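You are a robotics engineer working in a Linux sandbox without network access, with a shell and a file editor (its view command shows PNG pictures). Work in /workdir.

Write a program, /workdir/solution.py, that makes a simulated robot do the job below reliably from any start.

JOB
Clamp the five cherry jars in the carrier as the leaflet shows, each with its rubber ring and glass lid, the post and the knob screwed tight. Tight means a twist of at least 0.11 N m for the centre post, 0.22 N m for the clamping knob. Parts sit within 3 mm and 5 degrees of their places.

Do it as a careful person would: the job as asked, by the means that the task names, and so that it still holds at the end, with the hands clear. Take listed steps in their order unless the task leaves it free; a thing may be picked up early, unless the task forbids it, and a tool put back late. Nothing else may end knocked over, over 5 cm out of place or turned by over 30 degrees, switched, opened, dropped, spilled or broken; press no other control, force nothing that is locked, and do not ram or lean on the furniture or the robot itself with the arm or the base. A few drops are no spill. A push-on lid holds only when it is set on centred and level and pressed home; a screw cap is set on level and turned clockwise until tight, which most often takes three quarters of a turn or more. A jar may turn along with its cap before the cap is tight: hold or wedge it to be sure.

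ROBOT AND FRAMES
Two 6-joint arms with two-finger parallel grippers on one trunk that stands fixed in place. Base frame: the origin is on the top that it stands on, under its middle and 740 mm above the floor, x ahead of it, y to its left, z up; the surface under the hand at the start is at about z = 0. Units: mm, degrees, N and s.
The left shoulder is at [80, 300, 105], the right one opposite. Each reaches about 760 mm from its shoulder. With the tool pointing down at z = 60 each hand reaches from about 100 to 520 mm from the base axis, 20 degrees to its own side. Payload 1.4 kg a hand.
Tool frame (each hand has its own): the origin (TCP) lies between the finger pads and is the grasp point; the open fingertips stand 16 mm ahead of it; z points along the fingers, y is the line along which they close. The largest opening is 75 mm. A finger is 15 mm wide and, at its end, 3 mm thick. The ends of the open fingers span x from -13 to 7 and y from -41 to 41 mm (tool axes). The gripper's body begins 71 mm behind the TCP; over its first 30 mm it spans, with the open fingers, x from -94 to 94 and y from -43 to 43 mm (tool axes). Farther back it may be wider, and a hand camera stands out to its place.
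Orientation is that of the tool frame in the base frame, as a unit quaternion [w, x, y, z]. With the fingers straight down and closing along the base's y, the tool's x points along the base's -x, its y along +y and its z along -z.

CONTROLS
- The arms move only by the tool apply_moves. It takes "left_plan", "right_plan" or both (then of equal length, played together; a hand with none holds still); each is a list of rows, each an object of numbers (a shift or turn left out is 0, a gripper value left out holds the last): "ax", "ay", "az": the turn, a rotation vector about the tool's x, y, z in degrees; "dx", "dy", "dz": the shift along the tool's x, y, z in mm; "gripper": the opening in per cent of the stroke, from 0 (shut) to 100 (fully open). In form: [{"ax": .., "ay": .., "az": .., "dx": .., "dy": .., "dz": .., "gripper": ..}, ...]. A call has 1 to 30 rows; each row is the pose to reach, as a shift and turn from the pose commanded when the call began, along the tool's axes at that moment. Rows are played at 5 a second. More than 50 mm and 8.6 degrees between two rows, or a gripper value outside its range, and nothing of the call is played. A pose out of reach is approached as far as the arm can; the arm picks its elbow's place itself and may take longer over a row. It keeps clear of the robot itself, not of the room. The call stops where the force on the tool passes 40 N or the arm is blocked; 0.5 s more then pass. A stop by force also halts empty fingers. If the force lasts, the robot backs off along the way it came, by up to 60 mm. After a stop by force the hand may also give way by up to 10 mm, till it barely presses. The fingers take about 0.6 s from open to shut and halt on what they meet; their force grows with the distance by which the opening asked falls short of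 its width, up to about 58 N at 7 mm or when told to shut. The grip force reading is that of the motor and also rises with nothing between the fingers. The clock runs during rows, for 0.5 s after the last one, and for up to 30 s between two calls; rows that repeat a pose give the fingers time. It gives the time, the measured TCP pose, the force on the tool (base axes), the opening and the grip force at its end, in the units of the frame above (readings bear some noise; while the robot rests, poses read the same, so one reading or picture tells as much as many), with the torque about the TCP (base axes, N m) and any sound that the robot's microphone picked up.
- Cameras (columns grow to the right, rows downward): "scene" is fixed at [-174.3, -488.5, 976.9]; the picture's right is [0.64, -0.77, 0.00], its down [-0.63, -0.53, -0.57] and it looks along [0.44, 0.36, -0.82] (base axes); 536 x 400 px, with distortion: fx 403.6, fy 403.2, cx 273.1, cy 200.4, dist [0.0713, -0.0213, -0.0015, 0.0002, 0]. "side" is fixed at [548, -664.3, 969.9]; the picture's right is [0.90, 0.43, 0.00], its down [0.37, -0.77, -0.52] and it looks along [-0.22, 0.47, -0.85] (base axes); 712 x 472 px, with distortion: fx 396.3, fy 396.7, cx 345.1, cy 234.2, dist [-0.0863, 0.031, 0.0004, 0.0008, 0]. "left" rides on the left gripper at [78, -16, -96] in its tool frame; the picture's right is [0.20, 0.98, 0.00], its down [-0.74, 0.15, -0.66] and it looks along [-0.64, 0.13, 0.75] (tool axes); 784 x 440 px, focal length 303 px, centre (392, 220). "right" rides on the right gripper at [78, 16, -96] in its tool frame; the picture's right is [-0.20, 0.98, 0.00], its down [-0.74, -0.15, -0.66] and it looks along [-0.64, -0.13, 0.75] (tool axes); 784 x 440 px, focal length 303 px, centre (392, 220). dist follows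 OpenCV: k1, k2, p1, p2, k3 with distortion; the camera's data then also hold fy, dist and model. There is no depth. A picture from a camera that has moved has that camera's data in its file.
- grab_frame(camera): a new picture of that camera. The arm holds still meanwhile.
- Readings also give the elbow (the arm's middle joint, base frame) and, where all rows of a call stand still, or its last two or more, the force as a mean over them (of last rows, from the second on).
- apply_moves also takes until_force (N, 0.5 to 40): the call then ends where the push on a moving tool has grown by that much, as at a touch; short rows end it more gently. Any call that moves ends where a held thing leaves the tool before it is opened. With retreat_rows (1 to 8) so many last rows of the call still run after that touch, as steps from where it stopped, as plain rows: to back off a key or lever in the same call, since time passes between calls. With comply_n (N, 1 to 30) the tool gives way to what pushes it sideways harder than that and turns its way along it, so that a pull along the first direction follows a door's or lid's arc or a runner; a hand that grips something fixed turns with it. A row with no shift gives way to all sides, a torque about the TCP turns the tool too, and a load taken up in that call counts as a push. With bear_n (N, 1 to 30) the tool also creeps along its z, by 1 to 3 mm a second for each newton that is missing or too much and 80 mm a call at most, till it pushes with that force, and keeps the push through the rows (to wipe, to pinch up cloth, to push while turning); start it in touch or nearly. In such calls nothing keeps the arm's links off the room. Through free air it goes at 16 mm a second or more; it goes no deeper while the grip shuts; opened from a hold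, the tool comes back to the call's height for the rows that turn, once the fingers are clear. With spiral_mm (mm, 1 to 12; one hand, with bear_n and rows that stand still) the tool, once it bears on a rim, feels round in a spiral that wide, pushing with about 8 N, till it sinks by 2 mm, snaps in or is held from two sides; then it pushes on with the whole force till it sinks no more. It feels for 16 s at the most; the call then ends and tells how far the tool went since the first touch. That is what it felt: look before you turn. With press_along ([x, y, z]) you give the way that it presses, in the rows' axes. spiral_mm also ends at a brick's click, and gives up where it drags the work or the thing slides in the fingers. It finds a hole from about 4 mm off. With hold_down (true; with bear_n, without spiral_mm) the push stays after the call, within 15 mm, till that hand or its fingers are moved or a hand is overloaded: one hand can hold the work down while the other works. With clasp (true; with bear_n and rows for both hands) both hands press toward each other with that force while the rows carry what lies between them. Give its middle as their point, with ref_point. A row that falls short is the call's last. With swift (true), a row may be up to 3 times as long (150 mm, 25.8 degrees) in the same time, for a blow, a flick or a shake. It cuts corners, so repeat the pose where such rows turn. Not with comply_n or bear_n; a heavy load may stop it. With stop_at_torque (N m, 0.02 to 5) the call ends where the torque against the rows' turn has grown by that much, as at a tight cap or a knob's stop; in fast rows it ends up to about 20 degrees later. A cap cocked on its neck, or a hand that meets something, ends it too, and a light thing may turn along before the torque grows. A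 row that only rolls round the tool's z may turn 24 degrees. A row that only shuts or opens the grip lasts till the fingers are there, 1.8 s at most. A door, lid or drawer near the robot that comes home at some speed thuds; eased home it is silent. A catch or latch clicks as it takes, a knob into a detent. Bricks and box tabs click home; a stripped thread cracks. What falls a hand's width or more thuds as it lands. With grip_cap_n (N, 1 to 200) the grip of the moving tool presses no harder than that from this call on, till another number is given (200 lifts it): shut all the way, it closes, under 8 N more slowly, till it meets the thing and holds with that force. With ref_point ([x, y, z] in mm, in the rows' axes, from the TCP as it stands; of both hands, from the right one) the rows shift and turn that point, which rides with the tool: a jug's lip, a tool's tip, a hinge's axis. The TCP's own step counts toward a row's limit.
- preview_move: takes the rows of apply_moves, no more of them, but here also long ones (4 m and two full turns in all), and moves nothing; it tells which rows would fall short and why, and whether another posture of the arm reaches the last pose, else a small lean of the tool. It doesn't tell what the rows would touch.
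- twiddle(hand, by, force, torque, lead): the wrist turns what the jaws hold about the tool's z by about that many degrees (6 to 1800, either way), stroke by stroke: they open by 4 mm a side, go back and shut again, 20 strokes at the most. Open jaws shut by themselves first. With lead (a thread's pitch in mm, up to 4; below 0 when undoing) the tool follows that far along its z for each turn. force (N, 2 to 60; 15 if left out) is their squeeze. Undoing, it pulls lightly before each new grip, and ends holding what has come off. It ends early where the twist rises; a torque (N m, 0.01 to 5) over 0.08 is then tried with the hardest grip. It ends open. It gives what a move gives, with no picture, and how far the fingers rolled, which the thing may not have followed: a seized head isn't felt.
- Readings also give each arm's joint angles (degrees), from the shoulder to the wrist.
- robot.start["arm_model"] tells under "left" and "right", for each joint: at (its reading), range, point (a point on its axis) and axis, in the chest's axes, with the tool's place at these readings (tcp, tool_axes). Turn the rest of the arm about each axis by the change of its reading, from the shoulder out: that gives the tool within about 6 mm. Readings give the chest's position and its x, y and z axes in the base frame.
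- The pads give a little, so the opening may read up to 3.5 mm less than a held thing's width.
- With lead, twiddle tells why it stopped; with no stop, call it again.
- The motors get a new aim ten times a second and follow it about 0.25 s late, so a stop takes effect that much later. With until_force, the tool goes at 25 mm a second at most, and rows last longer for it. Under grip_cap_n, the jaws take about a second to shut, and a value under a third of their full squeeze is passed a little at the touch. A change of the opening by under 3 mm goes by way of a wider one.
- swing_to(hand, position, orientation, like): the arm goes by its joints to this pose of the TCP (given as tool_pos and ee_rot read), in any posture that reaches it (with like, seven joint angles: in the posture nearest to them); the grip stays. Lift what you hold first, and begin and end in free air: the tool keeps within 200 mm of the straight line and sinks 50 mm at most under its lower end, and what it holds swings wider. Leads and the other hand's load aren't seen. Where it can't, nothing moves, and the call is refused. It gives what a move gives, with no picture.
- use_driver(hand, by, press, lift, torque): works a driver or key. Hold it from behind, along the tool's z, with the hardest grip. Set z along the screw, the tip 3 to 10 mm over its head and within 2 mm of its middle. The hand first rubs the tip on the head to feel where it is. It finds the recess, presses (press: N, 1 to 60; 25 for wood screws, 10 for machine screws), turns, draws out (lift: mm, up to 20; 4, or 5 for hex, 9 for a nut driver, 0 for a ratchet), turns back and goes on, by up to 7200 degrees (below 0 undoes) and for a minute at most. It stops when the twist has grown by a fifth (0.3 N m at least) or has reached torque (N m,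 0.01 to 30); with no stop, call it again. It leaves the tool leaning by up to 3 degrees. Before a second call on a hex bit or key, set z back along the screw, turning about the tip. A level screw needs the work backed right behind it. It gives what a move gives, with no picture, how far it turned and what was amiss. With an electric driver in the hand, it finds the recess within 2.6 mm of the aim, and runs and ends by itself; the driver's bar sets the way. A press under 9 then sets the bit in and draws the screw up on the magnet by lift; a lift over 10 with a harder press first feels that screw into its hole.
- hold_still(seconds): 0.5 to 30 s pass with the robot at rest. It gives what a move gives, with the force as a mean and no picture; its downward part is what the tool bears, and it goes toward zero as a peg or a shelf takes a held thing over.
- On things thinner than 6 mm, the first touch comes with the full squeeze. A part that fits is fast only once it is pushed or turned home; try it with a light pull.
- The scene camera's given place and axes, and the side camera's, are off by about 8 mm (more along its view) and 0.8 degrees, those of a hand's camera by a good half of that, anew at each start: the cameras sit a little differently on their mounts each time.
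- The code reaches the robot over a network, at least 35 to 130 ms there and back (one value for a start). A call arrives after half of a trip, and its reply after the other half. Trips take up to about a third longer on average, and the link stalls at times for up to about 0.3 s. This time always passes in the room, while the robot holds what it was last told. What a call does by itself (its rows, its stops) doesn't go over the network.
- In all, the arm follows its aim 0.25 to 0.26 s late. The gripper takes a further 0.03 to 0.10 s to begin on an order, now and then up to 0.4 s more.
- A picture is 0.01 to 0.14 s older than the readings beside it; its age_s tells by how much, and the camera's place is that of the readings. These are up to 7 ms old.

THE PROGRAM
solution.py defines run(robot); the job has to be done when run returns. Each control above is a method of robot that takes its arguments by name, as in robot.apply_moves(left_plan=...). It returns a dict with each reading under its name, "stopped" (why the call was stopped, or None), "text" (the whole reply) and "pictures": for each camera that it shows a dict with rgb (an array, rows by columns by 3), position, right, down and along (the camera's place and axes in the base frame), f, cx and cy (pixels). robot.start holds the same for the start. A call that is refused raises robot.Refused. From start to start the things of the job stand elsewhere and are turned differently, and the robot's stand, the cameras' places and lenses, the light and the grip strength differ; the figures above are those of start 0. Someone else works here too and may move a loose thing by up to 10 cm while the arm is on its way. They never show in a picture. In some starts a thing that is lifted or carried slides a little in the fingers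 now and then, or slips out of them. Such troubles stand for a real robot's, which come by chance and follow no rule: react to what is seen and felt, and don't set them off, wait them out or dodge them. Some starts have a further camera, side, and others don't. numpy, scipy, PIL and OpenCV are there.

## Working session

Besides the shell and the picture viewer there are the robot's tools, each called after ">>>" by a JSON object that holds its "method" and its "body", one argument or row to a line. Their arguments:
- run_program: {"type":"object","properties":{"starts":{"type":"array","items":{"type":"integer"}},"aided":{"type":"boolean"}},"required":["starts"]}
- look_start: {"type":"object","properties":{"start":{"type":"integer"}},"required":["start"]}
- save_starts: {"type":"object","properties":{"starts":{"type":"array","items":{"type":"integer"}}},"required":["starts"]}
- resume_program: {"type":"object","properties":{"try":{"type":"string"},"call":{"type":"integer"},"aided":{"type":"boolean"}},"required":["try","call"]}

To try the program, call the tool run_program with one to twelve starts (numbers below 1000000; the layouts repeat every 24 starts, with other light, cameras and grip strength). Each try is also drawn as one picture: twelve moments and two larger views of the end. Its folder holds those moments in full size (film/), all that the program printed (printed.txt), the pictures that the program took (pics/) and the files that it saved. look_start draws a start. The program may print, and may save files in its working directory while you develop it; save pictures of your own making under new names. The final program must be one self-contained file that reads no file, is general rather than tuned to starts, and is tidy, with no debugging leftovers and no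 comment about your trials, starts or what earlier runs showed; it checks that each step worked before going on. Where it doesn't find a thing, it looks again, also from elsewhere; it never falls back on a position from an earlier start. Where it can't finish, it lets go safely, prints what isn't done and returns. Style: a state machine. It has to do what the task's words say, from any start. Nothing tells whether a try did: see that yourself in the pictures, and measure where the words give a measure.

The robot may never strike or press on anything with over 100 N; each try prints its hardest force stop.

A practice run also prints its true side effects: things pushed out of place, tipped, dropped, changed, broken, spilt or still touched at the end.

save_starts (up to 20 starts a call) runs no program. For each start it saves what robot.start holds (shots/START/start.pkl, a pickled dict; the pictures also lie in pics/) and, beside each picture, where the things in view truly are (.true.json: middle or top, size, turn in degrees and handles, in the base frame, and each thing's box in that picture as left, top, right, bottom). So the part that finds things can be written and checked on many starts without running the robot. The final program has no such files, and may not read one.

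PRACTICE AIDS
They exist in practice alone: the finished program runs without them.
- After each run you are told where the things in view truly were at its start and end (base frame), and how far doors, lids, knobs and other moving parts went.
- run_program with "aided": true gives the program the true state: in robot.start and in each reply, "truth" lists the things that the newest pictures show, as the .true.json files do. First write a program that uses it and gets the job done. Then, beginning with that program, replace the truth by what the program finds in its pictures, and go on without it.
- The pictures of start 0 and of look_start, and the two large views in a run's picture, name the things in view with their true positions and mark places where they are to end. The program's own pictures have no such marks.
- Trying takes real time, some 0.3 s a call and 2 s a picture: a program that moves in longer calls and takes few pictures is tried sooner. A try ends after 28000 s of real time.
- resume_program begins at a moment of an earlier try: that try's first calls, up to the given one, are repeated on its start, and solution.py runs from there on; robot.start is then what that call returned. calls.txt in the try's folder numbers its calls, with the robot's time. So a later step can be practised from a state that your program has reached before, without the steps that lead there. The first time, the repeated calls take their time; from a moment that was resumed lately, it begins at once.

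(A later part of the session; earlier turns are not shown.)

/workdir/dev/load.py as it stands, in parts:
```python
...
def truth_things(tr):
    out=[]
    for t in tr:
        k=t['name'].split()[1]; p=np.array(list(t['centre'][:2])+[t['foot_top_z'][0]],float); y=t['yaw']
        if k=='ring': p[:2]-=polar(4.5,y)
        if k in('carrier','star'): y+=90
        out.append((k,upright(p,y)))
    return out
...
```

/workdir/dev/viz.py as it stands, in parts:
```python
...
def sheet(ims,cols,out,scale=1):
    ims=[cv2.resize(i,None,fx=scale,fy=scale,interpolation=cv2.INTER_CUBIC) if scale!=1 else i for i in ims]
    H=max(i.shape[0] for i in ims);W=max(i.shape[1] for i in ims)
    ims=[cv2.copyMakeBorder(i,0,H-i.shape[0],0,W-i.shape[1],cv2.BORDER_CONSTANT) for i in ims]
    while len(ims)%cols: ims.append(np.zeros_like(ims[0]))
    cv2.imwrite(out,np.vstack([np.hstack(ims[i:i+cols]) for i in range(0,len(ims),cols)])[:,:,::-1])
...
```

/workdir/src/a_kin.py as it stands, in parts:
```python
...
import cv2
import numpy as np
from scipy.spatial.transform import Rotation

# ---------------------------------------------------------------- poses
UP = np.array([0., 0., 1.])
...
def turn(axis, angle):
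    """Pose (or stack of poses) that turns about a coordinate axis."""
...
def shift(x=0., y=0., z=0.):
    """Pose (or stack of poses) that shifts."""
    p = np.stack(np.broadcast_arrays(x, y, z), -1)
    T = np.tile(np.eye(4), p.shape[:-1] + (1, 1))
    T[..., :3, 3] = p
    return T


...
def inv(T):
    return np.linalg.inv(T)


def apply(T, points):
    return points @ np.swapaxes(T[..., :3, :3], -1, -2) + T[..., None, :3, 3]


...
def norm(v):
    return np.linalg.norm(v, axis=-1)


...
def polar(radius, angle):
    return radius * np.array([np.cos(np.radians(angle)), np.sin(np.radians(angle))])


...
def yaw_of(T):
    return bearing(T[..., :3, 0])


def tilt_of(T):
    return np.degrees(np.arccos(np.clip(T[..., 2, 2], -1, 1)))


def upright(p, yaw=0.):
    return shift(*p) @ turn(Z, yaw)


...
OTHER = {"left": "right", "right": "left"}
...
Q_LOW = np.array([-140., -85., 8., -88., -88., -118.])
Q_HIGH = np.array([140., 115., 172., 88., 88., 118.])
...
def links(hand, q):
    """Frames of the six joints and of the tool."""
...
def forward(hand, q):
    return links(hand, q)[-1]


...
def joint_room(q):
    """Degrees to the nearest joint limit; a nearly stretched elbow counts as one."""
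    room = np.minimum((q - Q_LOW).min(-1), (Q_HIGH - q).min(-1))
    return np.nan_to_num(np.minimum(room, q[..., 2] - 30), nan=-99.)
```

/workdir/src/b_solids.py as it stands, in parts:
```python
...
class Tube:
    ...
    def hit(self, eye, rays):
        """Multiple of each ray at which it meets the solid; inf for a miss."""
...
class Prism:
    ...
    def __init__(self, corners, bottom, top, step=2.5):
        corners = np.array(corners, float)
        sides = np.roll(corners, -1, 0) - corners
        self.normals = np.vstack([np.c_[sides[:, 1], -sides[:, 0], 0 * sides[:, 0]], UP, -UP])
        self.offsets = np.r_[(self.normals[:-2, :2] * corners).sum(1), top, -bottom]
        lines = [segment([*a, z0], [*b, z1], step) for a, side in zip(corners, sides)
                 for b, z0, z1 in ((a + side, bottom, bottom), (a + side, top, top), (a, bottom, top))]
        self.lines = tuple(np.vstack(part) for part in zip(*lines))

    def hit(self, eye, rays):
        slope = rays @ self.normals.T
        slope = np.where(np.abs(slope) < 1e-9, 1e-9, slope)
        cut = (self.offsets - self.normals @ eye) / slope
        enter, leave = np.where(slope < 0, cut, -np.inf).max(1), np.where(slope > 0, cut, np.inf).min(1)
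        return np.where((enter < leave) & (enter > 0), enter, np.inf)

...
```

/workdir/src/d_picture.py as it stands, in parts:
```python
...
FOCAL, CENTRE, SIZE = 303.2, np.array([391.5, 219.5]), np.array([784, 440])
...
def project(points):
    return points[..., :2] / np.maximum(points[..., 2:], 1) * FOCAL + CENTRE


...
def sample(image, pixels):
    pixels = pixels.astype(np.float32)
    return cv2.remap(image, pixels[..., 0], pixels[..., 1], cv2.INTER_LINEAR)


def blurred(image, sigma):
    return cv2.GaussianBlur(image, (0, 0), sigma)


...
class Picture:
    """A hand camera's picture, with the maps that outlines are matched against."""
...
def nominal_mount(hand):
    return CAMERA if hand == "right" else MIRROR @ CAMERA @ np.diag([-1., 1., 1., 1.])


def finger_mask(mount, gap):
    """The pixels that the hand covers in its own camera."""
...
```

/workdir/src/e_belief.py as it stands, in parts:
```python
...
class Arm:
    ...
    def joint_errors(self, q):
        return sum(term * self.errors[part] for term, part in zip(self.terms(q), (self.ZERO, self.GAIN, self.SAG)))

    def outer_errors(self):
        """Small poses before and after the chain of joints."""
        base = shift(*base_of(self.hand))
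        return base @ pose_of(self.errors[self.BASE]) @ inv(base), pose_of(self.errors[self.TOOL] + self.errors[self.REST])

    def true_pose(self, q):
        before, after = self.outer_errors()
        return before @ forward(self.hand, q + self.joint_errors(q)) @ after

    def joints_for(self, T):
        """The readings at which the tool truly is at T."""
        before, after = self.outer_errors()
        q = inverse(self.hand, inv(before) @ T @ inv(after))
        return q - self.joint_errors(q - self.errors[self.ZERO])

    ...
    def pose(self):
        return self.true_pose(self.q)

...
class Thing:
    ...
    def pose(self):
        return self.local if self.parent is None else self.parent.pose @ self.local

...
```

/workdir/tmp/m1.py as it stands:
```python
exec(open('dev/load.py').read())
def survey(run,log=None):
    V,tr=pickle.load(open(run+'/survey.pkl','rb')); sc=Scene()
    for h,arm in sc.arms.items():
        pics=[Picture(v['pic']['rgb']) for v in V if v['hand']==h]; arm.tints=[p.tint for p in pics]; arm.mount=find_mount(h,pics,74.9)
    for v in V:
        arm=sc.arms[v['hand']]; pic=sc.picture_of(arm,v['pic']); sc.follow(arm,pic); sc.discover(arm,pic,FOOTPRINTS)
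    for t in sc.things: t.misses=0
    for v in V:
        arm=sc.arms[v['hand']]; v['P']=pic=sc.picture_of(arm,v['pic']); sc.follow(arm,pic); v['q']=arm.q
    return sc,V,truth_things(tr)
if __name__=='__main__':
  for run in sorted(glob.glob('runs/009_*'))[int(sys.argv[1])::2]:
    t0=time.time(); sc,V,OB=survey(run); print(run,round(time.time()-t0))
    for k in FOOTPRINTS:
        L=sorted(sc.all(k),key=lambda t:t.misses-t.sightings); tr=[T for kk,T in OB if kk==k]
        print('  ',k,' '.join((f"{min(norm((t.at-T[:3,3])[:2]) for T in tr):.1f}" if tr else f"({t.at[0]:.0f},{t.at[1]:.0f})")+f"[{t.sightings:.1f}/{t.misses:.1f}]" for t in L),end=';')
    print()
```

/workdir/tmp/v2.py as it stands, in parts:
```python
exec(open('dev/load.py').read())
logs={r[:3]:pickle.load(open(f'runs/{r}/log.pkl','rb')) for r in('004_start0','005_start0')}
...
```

View /workdir/tmp/a.png

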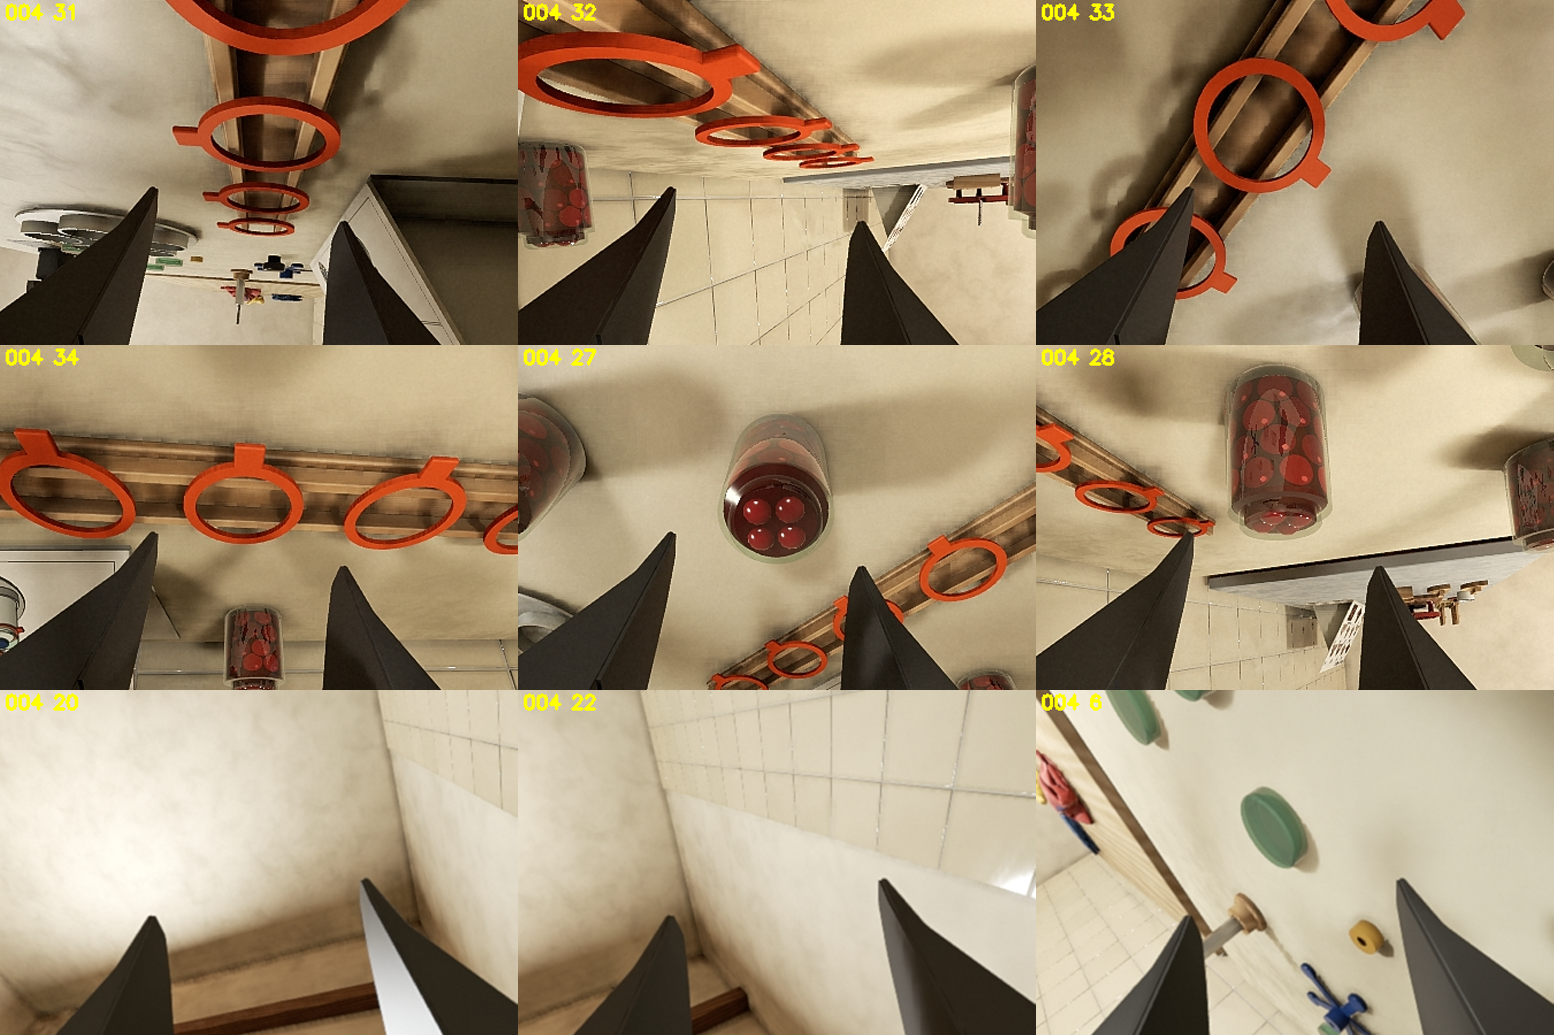

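```bash
cd /workdir && cat > src/g_room.py <<'E'


# ---------------------------------------------------------------- keeping clear of the room

OPEN = 75.
# Sections of a finger: place along the tool, rear edge, thickness.
FINGER_SECTIONS = [(16, -4.4, 2.8), (9, -11, 4), (2, -17, 5), (-5, -23, 6.3), (-11, -29, 7.4), (-24, -40, 12.5),
                   (-36, -53, 17.5), (-48, -70, 22.5), (-60, -94, 24.3), (-72, -94, 24.3)]
FINGER = np.array([[x, y, z] for z, rear, thick in FINGER_SECTIONS
                   for x in np.linspace(rear, 7, 2 + int((7 - rear) / 13)) for y in (0, thick)])
BODY_BALLS = np.array([[x, y, -86, 15] for x in (-78, -55, -32, -9) for y in (-32, 0, 32)]
                      + [[-44, 0, z, 36] for z in (-112, -140, -166)])
CAMERA_BALLS = np.array([[x, y, -11, 13] for x in (-12, 12) for y in (-12, 12)] + [[0, 34, -22, 11], [0, 58, -30, 11]])
POSTS = np.array([[0, 0, 58, 1500], [60, 300, 50, 130], [60, -300, 50, 130]], float)


def hand_balls(hand):
    """Balls (centre and radius, tool frame) that cover a gripper's body and camera."""
    return np.vstack([BODY_BALLS, np.c_[apply(nominal_mount(hand), CAMERA_BALLS[:, :3]), CAMERA_BALLS[:, 3]]])


def arm_balls(arm, q):
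    """Centres and radii of balls that cover an arm, fingers aside."""
    frames = arm.true_links(q)
    shoulder, elbow, wrist = (frame[..., None, :3, 3] for frame in frames[1:4])
    hand = hand_balls(arm.hand)
    along = np.array([0, .25, .5, .75, 1])[:, None]
    centres = [apply(frames[6], hand[:, :3]), frames[4][..., None, :3, 3], elbow + (wrist - elbow) * along,
               shoulder + (elbow - shoulder) * along[2:4]]
    return np.concatenate(centres, -2), np.r_[hand[:, 3], 42, 52, 38, 38, 38, 48, 42, 42]


def finger_points(gap):
    return np.vstack([(FINGER + [0, gap / 2, 0]) * [1, side, 1] for side in (1, -1)])


def skin(kind):
    """Points on the rims of a kind's columns."""
    return np.vstack([np.c_[polar(radius, np.arange(0, 360, 360 / max(int(radius / 1.8), 5))).T + [x, y],
                            np.full(max(int(radius / 1.8), 5), z)][:, :3]
                      for x, y, radius, top in COLUMNS[kind] for z in np.linspace(0, top, 2 + int(top / 30))])


def columns_of(kind, pose):
    """Upright columns (x, y, radius, top) that cover a thing at this pose."""
    if tilt_of(pose) > 12:
        points = apply(pose, skin(kind))
        return np.c_[points[:, :2], np.full(len(points), 5), points[:, 2]]
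    columns = np.array(COLUMNS[kind], float)
    tops = apply(pose, columns[:, [0, 1, 3]])
    return np.c_[tops[:, :2], columns[:, 2], tops[:, 2]]


def to_columns(points, columns):
    """Distance from each point to the nearest column."""
    low, high = np.nanmin(points, (0, 1)) - 110, np.nanmax(points, (0, 1)) + 110
    near = ((columns[:, :2] + columns[:, 2:3] > low[:2]) & (columns[:, :2] - columns[:, 2:3] < high[:2])).all(1)
    x, y, radius, top = columns[near & (columns[:, 3] > low[2])].T.astype(np.float32)
    points = points.astype(np.float32)
    out = np.hypot(points[..., :1] - x, points[..., 1:2] - y) - radius
    over = points[..., 2:] - top
    return np.where((out > 0) & (over > 0), np.hypot(out, over), np.maximum(out, over)).min(-1, initial=110)


class Room:
    """What one arm has to keep clear of. Fingers and load may touch the snug things, and then the table too."""

    def __init__(self, scene, arm, gap=None, load=None, snug=(), gone=()):
        self.arm, self.snug = arm, bool(snug)
        self.points = finger_points(arm.gap if gap is None else gap)
        load = load or (arm.held and (arm.held.kind, arm.held.local))
        self.level = load[1] if load and load[0] == "jar" else None
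        if load:
            self.points = np.vstack([self.points, apply(load[1], skin(load[0]))])
        things = [thing for thing in scene.things if thing.kind in COLUMNS and thing is not arm.held and thing not in gone]
        columns = {thing: columns_of(thing.kind, thing.pose) for thing in things}
        self.everything = np.vstack([POSTS, *columns.values()])
        self.others = np.vstack([POSTS, *[columns[thing] for thing in things if thing not in snug]])
        self.leaflet, self.wall = scene.one("leaflet"), scene.wall()
        other = scene.arms[OTHER[arm.hand]]
        centres, radii = arm_balls(other, other.q)
        self.other_arm = np.vstack([centres, apply(other.pose, np.array([[-10., 0, -25]]))]), np.r_[radii, 60]

    def to_furniture(self, points):
        distance = self.wall - points[..., 0]
        if self.leaflet:
            distance = np.minimum(distance, EASEL.distance(apply(inv(self.leaflet.pose), points)))
        centres, radii = self.other_arm
        near = norm(centres - points.mean(-2, keepdims=True)).min(0) < 450
        if near.any():
            apart = norm(points[..., ::3, None, :] - centres[near]) - radii[near] - 25
            distance[..., ::3] = np.minimum(distance[..., ::3], apart.min(-1))
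        return distance

    def clearance(self, qs):
        """Least distance to anything for each set of joint angles; far below zero beyond the joints' range."""
        qs = np.reshape(qs, (-1, 6))
        result, valid = np.full(len(qs), -99.), joint_room(qs) > 0
        if valid.any():
            centres, radii = arm_balls(self.arm, qs[valid])
            body = np.minimum.reduce([to_columns(centres, self.everything[(self.everything != POSTS[1 + (self.arm.hand == "right")]).any(1)]),
                                      centres[..., 2], self.to_furniture(centres)]) - radii
            points = apply(self.arm.true_pose(qs[valid]), self.points)
            tips = np.minimum.reduce([to_columns(points, self.others), points[..., 2] + 50 * self.snug,
                                      self.to_furniture(points)])
            result[valid] = np.minimum(body.min(1), tips.min(1))
        return result

    def levelled(self, qs):
        """The same postures, but with a held jar kept upright."""
        if self.level is None:
            return qs
        load = self.arm.true_pose(qs) @ self.level
        return self.arm.joints_for(shift(*load[:, :3, 3].T) @ turn(Z, yaw_of(load)) @ inv(self.level))

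    def line(self, a, b):
        qs = np.linspace(a, b, 3 + int(effort(a, b) / 14))
        qs[1:-1] = self.levelled(qs[1:-1])
        return qs

    def vias(self, a, b, count):
        """Postures to pass through: above and beside both ends, and high ones between them."""
        rng = np.random.default_rng(count)
        steps = np.array([[0, 0, z] for z in (15, 35, 60, 95)]
                         + [[*polar(r, angle), z] for angle in range(0, 360, 45) for r, z in ((60, 10), (110, 45))])
        near = [self.arm.joints_for(shift(*steps.T) @ self.arm.true_pose(q)) for q in (a, b)]
        between = a + (b - a) * rng.uniform(0, 1, (count, 1)) + rng.normal(0, 1, (count, 6)) * [14, 16, 14, 14, 10, 20]
        between = np.clip(between - [0, 12, 0, 4, 0, 0], Q_LOW + 4, Q_HIGH - 4)
        qs = np.vstack(near + [self.levelled(between)])
        clear = self.clearance(qs) * (joint_room(qs) > 1)
        return qs[(clear > 15) | (clear > 3) & (np.arange(len(qs)) < 2 * len(steps))]

    def route(self, a, b):
        """Postures from a to b with as much room as a short way allows, or None. Ways are checked only as needed."""
        least = min(5, *(self.clearance([a, b]) - 1.5))
        for count in (30, 120):
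            nodes = np.vstack([a, b, self.vias(a, b, count)])
            cost, checked = effort(nodes[:, None], nodes[None]) * 1.25 + 25, set()
            while len(checked) < 5 * count:
                total, previous = dijkstra(cost, indices=1, return_predecessors=True)
                if not np.isfinite(total[0]):
                    break
                path = [0]
                while path[-1] != 1:
                    path.append(previous[path[-1]])
                fresh = [edge for edge in zip(path, path[1:]) if edge not in checked]
                if not fresh:
                    return np.vstack([a] + [self.line(nodes[i], nodes[j])[1:] for i, j in zip(path, path[1:])])
                for i, j in fresh:
                    clear = self.clearance(self.line(nodes[i], nodes[j]))
                    price = effort(nodes[i], nodes[j]) * np.mean(1 + 12 * np.exp(-np.maximum(clear, 0) / 9)) + 25
                    cost[i, j] = cost[j, i] = price if clear[1:-1].min() > least else np.inf
                    checked.add((i, j))
        return None


def effort(a, b):
    """About how far the hand's parts travel between two postures."""
    return norm((a - b) * [7, 7, 6, 4, 3, 2])
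E
python - <<'E'
import re
p='/workdir/src/e_belief.py'; s=open(p).read()
s=s.replace('''    def true_pose(self, q):
        before, after = self.outer_errors()
        return before @ forward(self.hand, q + self.joint_errors(q)) @ after
''','''    def true_links(self, q):
        before, after = self.outer_errors()
        frames = [before @ frame for frame in links(self.hand, q + self.joint_errors(q))]
        return frames[:6] + [frames[6] @ after]

    def true_pose(self, q):
        return self.true_links(q)[6]
''')
open(p,'w').write(s)
p='/workdir/src/a_kin.py'; s=open(p).read()
s=s.replace("import numpy as np\n","import numpy as np\nfrom scipy.sparse.csgraph import dijkstra\n")
open(p,'w').write(s.rstrip('\n')+'\n')
p='/workdir/src/b_solids.py'; s=open(p).read()
s=s.replace('''        self.normals = np.vstack([np.c_[sides[:, 1], -sides[:, 0], 0 * sides[:, 0]], UP, -UP])
''','''        self.normals = np.vstack([np.c_[sides[:, 1], -sides[:, 0], 0 * sides[:, 0]] / norm(sides)[:, None], UP, -UP])
''')
open(p,'w').write(s)
E
cat > tmp/v3.py <<'E'
exec(open('tmp/m1.py').read().split("if __name__")[0])
ims=[]
for run in ('runs/009_start24','runs/009_start30'):
    V,tr=pickle.load(open(run+'/survey.pkl','rb'))
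    ims+=[lab(v['pic']['rgb'],f"{i} {v['hand']}") for i,v in enumerate(V)]
sheet(ims[:18],4,'tmp/a.png',.5)
E
timeout 100 python tmp/v3.py
```

```text
(no output)
```

View /workdir/tmp/a.png

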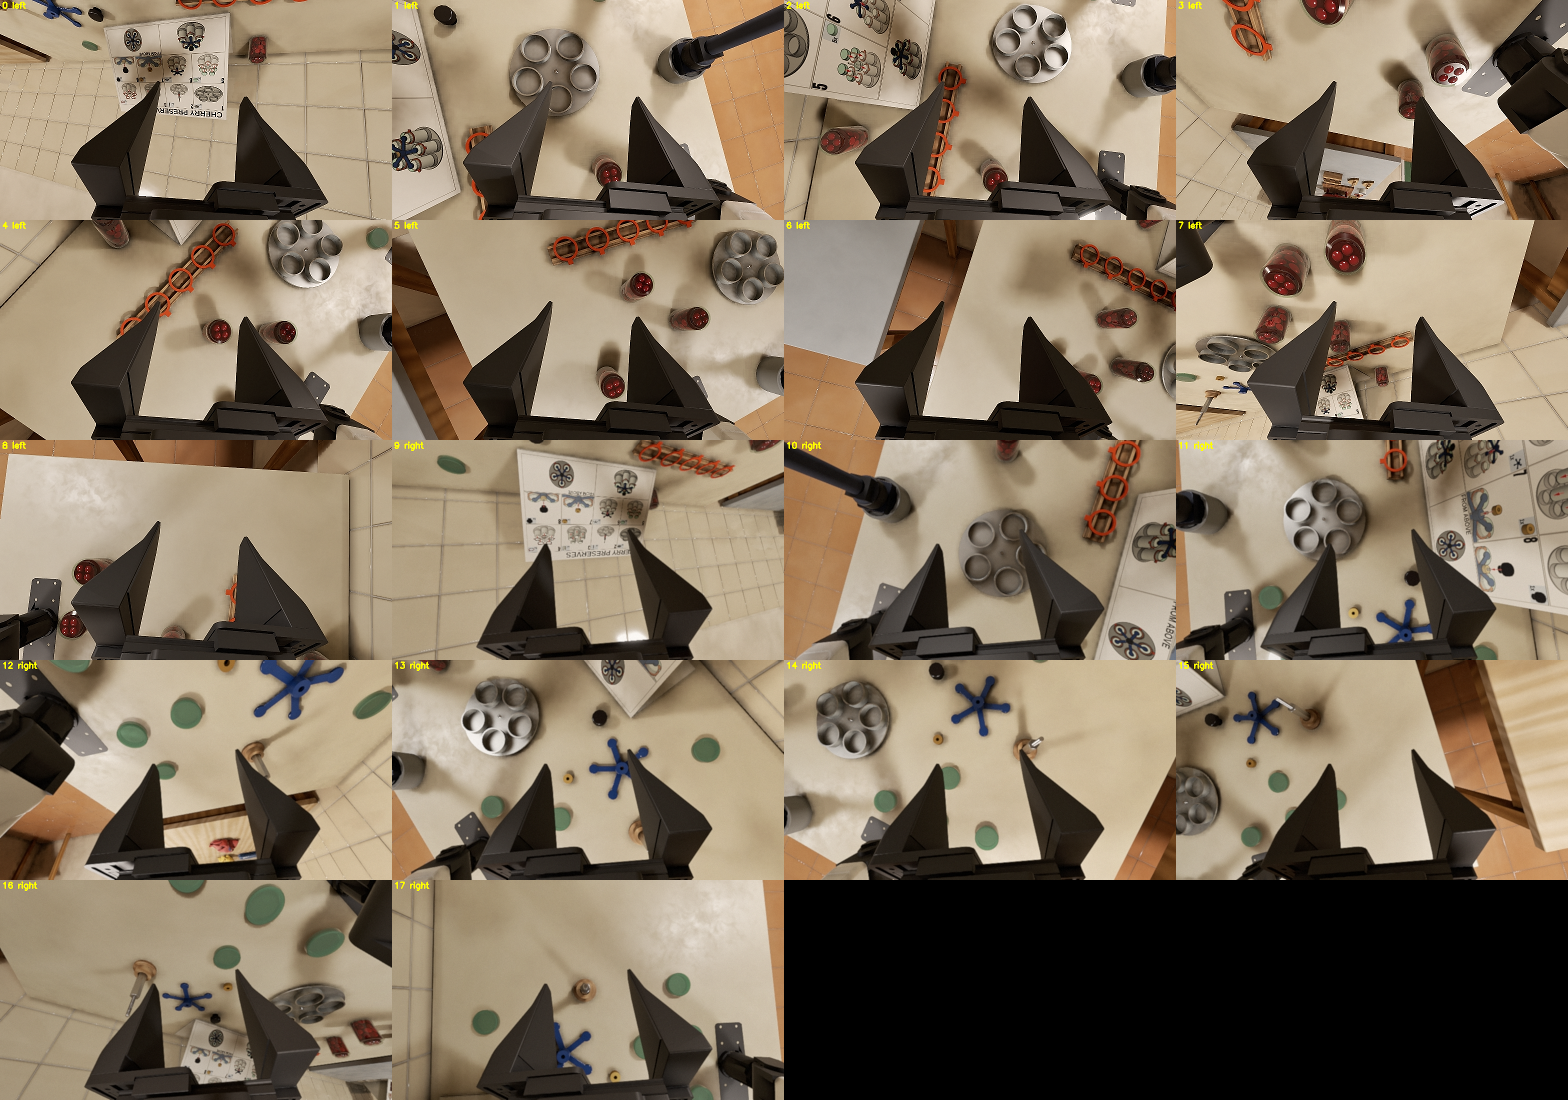

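```bash
cd /workdir && cat > tmp/v4.py <<'E'
exec(open('tmp/m1.py').read().split("if __name__")[0])
sc,V,OB=survey('runs/009_start24')
cams=[sc.arms[v['hand']].true_pose(v['q'])@sc.arms[v['hand']].mount for v in V]
pickle.dump((cams,[v['pic']['rgb'] for v in V],[v['P'].hidden for v in V]),open('tmp/cams24.pkl','wb'))
for k in FOOTPRINTS:
    L=sorted(sc.all(k),key=lambda t:t.misses-t.sightings); tr=[T for kk,T in OB if kk==k]
    print('  ',k,' '.join((f"{min(norm((t.at-T[:3,3])[:2]) for T in tr):.1f}" if tr else f"({t.at[0]:.0f},{t.at[1]:.0f})")+f"[{t.sightings:.1f}/{t.misses:.1f}]" for t in L),end=';')
sheet([V[0]['pic']['rgb'][:270,190:550],V[9]['pic']['rgb'][:270,190:550]],2,'tmp/a.png',2)
E
timeout 100 python tmp/v4.py
```

```text
   carrier 2.4[12.6/0.0];   ring 2.8[7.8/0.0] 2.7[7.5/0.0] 3.1[7.4/0.0] 2.0[6.6/0.0] 2.5[5.2/0.0];   lid 3.8[3.8/0.0] 3.8[3.7/0.0] 4.7[2.6/0.0] 5.7[2.4/0.0] 4.4[1.7/0.0];   star (473,-345)[6.1/0.0];   jar 2.1[2.4/0.0] 5.0[1.8/0.0] 2.3[1.3/0.3] 1.3[0.8/0.0] 1.2[0.5/0.0] 1.7[0.4/0.0];   washer (353,-287)[7.7/0.0] (737,-74)[0.6/0.3] (501,80)[0.9/0.9] (499,713)[0.3/0.9];   knob (504,-217)[6.6/0.0];   stand (418,-493)[4.6/0.0] (697,250)[0.5/0.0] (367,265)[0.1/0.0] (242,181)[0.1/0.0] (502,-214)[0.2/1.5];
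```

View /workdir/tmp/a.png

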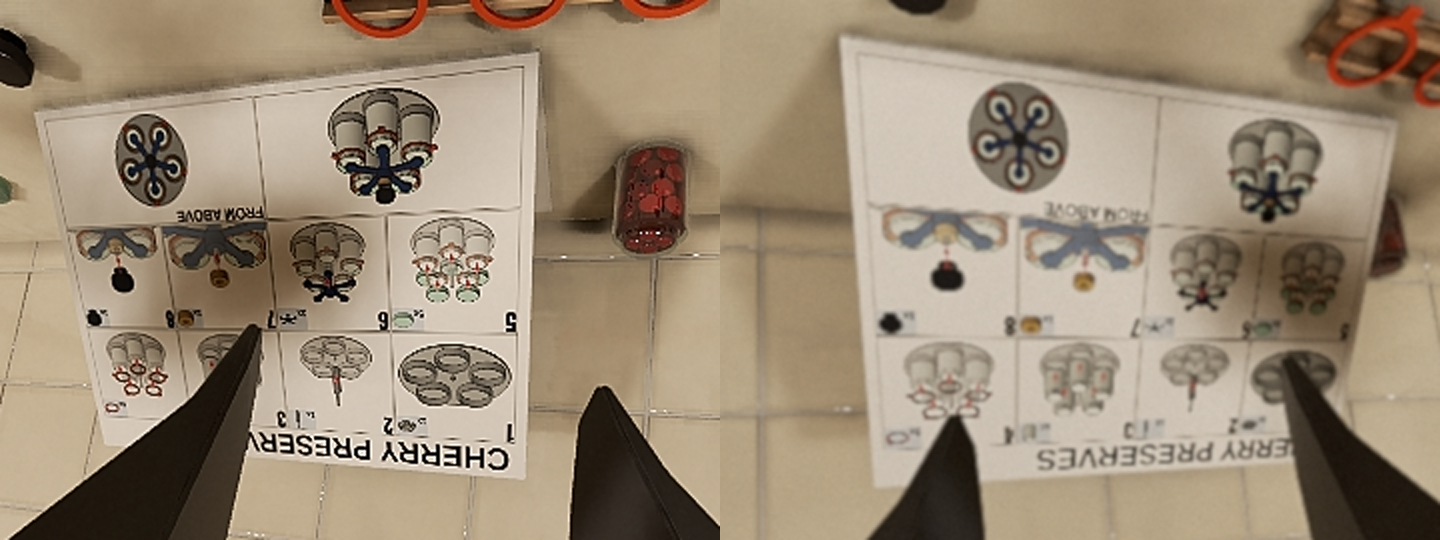

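```bash
cd /workdir && cat > tmp/v5.py <<'E'
exec(open('dev/load.py').read())
from scipy.optimize import least_squares
cams,rgbs,hid=pickle.load(open('tmp/cams24.pkl','rb'))
P={0:[(37,111),(540,52),(524,479),(104,445)],9:[(120,36),(678,120),None,(155,487)]}
def corners(p): 
    T=upright([p[0],p[1],0],p[2])@turn(Y,p[3]); return T,apply(T,np.array([[0,-p[4],p[6]],[0,p[4],p[6]],[0,p[4],p[5]],[0,-p[4],p[5]]]))
def res(p):
    c=corners(p)[1]; return np.concatenate([project(apply(inv(cams[i]),c))[j]-((np.array(q)+.5)/2-.5+[190,0]) for i in P for j,q in enumerate(P[i]) if q]+[[p[6]-3]])
r=least_squares(res,[550,-50,0,22,205,330,0]); print(r.x,r.fun)
T=corners(r.x)[0]; ims=[]
for i in (0,9,2):
    u,v=np.meshgrid(np.arange(240,-240,-1.),np.arange(380,-30,-1.)); px=project(apply(inv(cams[i])@T,np.stack([0*u,u,v],-1).reshape(-1,3))).reshape(u.shape+(2,))
    im=sample(rgbs[i],px)
    for k in range(0,400,50): cv2.putText(im,str(k),(0,380-k+4),0,.35,(255,0,0)); cv2.line(im,(25,380-k),(40,380-k),(255,0,0))
    for k in range(-200,201,50): cv2.line(im,(240-k,0),(240-k,14),(255,0,0))
    ims.append(im)
sheet(ims,3,'tmp/a.png',1.1)
E
timeout 100 python tmp/v5.py
```

```text
[565.82 -48.31   0.19  28.99 210.11 305.01   3.91] [ 0.53 -0.04 -0.02 -0.8   0.79  0.13 -0.03 -0.2   0.3  -0.36 -1.13 -0.1  -0.62  0.11  0.91]
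```

View /workdir/tmp/a.png

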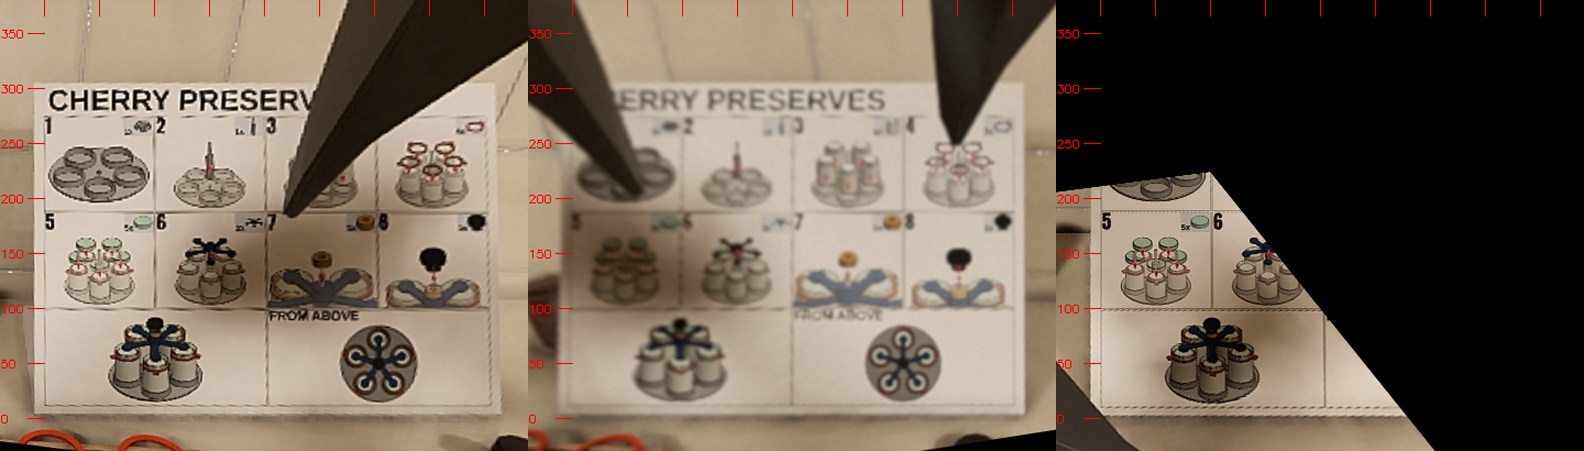

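```bash
cd /workdir && cat > tmp/m2.py <<'E'
exec(open('tmp/m1.py').read().split("if __name__")[0])
for run in sorted(glob.glob('runs/009_*'))[int(sys.argv[1])::2]:
    sc,V,OB=survey(run)
    cams=[sc.arms[v['hand']].true_pose(v['q'])@sc.arms[v['hand']].mount for v in V]
    things=[(t.kind,t.pose,t.sightings,t.misses) for t in sc.things]
    pickle.dump((cams,[v['q'] for v in V],{h:(a.mount,a.errors,a.tints) for h,a in sc.arms.items()},things),open('tmp/sv_'+run[-2:]+'.pkl','wb'))
E
(timeout 400 python tmp/m2.py 0 & timeout 400 python tmp/m2.py 1; wait)
cat > tmp/leaf.py <<'E'
LEAFLET_LEAN, LEAFLET_STEP = 29.5, 4.
# The leaflet's drawings: across, up, radius, darkness.
LEAFLET_BLOTS = [(-101, 52, 37, .5), (101, 52, 34, 1), (-152, 130, 28, .4), (-50, 133, 29, .6), (50, 112, 18, .6),
                 (152, 112, 16, .5), (150, 145, 11, 1.5), (-152, 222, 31, .6), (-52, 212, 23, .4), (50, 220, 28, .4),
                 (150, 220, 28, .3)] + [(across, 289, 9, .6) for across in range(-190, 90, 14)]


def find_leaflet(views):
    """Pose of the leaflet's lower edge, from (picture, camera pose) pairs."""
    up, across = np.mgrid[0:308:LEAFLET_STEP, -212:213:LEAFLET_STEP]
    pattern = np.max([darkness * (np.hypot(across - a, up - b) < radius) for a, b, radius, darkness in LEAFLET_BLOTS], 0)
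    pattern = blurred(pattern.astype(np.float32), 1)
    pattern -= blurred(pattern, 6)
    maps = []
    for picture, camera in views:
        light, shown = np.clip(picture.colour[2], -1.5, .3), (~picture.hidden).astype(np.float32)
        maps.append((np.dstack([blurred(light, 1), shown]), inv(camera)))
    lens = np.array([[FOCAL, 0, CENTRE[0]], [0, FOCAL, CENTRE[1]], [0, 0, 1]])
    grid = np.array([[0, 0, 0], [-LEAFLET_STEP, 0, 720], [0, LEAFLET_STEP, 0], [0, 0, 1]])

    def best_at(x, yaw):
        frame, total = upright([x, 0, 0], yaw), 0
        for image, view in maps:
            plane = view[:3] @ frame @ turn(Y, LEAFLET_LEAN) @ grid
            laid = cv2.warpPerspective(image, lens @ plane, (361, len(up)), flags=cv2.INTER_LINEAR | cv2.WARP_INVERSE_MAP)
            shown = (laid[..., 1] > .99) & (plane[2, 0] * np.arange(361) + plane[2, 1] * up[:, :1] / LEAFLET_STEP + plane[2, 2] > 60)
            shown = shown.astype(np.float32)
            total += shown * np.clip(blurred(laid[..., 0] * shown, 6) / (blurred(shown, 6) + 1e-6) - laid[..., 0], -.3, .3)
        scores = cv2.matchTemplate(total, pattern, cv2.TM_CCORR)[0]
        return scores.max(), x, yaw, frame @ shift(y=720 - 212 - LEAFLET_STEP * scores.argmax())
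    best = max((best_at(x, 0) for x in range(400, 760, 12)), key=lambda hit: hit[0])
    for step in (2, 1):
        best = max((best_at(best[1] + 4 * step * i, best[2] + 2 * step * j) for i in (-1, 0, 1) for j in (-1, 0, 1)), key=lambda hit: hit[0])
    return best
E
cat > tmp/l1.py <<'E'
exec(open('dev/load.py').read()); exec(open('tmp/leaf.py').read())
ims=[]
for run in sorted(glob.glob('runs/009_*')):
    V,tr=pickle.load(open(run+'/survey.pkl','rb')); cams,qs,arms,things=pickle.load(open('tmp/sv_'+run[-2:]+'.pkl','rb'))
    views=[]
    for v,c in zip(V,cams):
        p=Picture(v['pic']['rgb']); p.hidden=finger_mask(arms[v['hand']][0],74.9); views.append((p,c))
    t=time.time(); b=find_leaflet(views); c=[T for k,T in truth_things(tr) if k=='carrier'][0]
    print(run,round(b[0]),b[2],b[3][:2,3],c[:2,3],b[3][:2,3]-c[:2,3],round(time.time()-t,1))
    i=9 if c[1,3]<0 else 0; u,v=np.meshgrid(np.arange(240,-240,-1.5),np.arange(340,-30,-1.5))
    ims.append(sample(V[i]['pic']['rgb'],project(apply(inv(cams[i])@b[3]@turn(Y,29.5),np.stack([0*u,u,v],-1).reshape(-1,3))).reshape(u.shape+(2,))))
sheet(ims,4,'tmp/a.png')
E
timeout 300 python tmp/l1.py
```

```text
runs/009_start24 521 0 [564. -48.] [302. -48.] [262.   0.] 1.1
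runs/009_start27 441 0 [ 556. -108.] [200. -98.] [356. -10.] 1.1
runs/009_start28 513 -2 [547.21  91.94] [325.   0.] [222.21  91.94] 1.1
runs/009_start29 582 0 [560. -52.] [321. -56.] [239.   4.] 1.1
runs/009_start30 485 0 [560. 252.] [256. 272.] [304. -20.] 1.1
runs/009_start33 514 0 [556.  96.] [325.  50.] [231.  46.] 1.1
runs/009_start37 415 0 [ 504. -280.] [ 258. -276.] [246.  -4.] 1.1
runs/009_start38 501 0 [ 560. -348.] [ 277. -303.] [283. -45.] 1.2
runs/009_start40 500 0 [560.  48.] [325.  50.] [235.  -2.] 1.2
runs/009_start42 581 0 [528. -96.] [ 174. -127.] [354.  31.] 1.2
runs/009_start44 543 4 [554.61 191.53] [258. 135.] [296.61  56.53] 1.1
runs/009_start46 505 0 [560.  48.] [233.  29.] [327.  19.] 1.1
```

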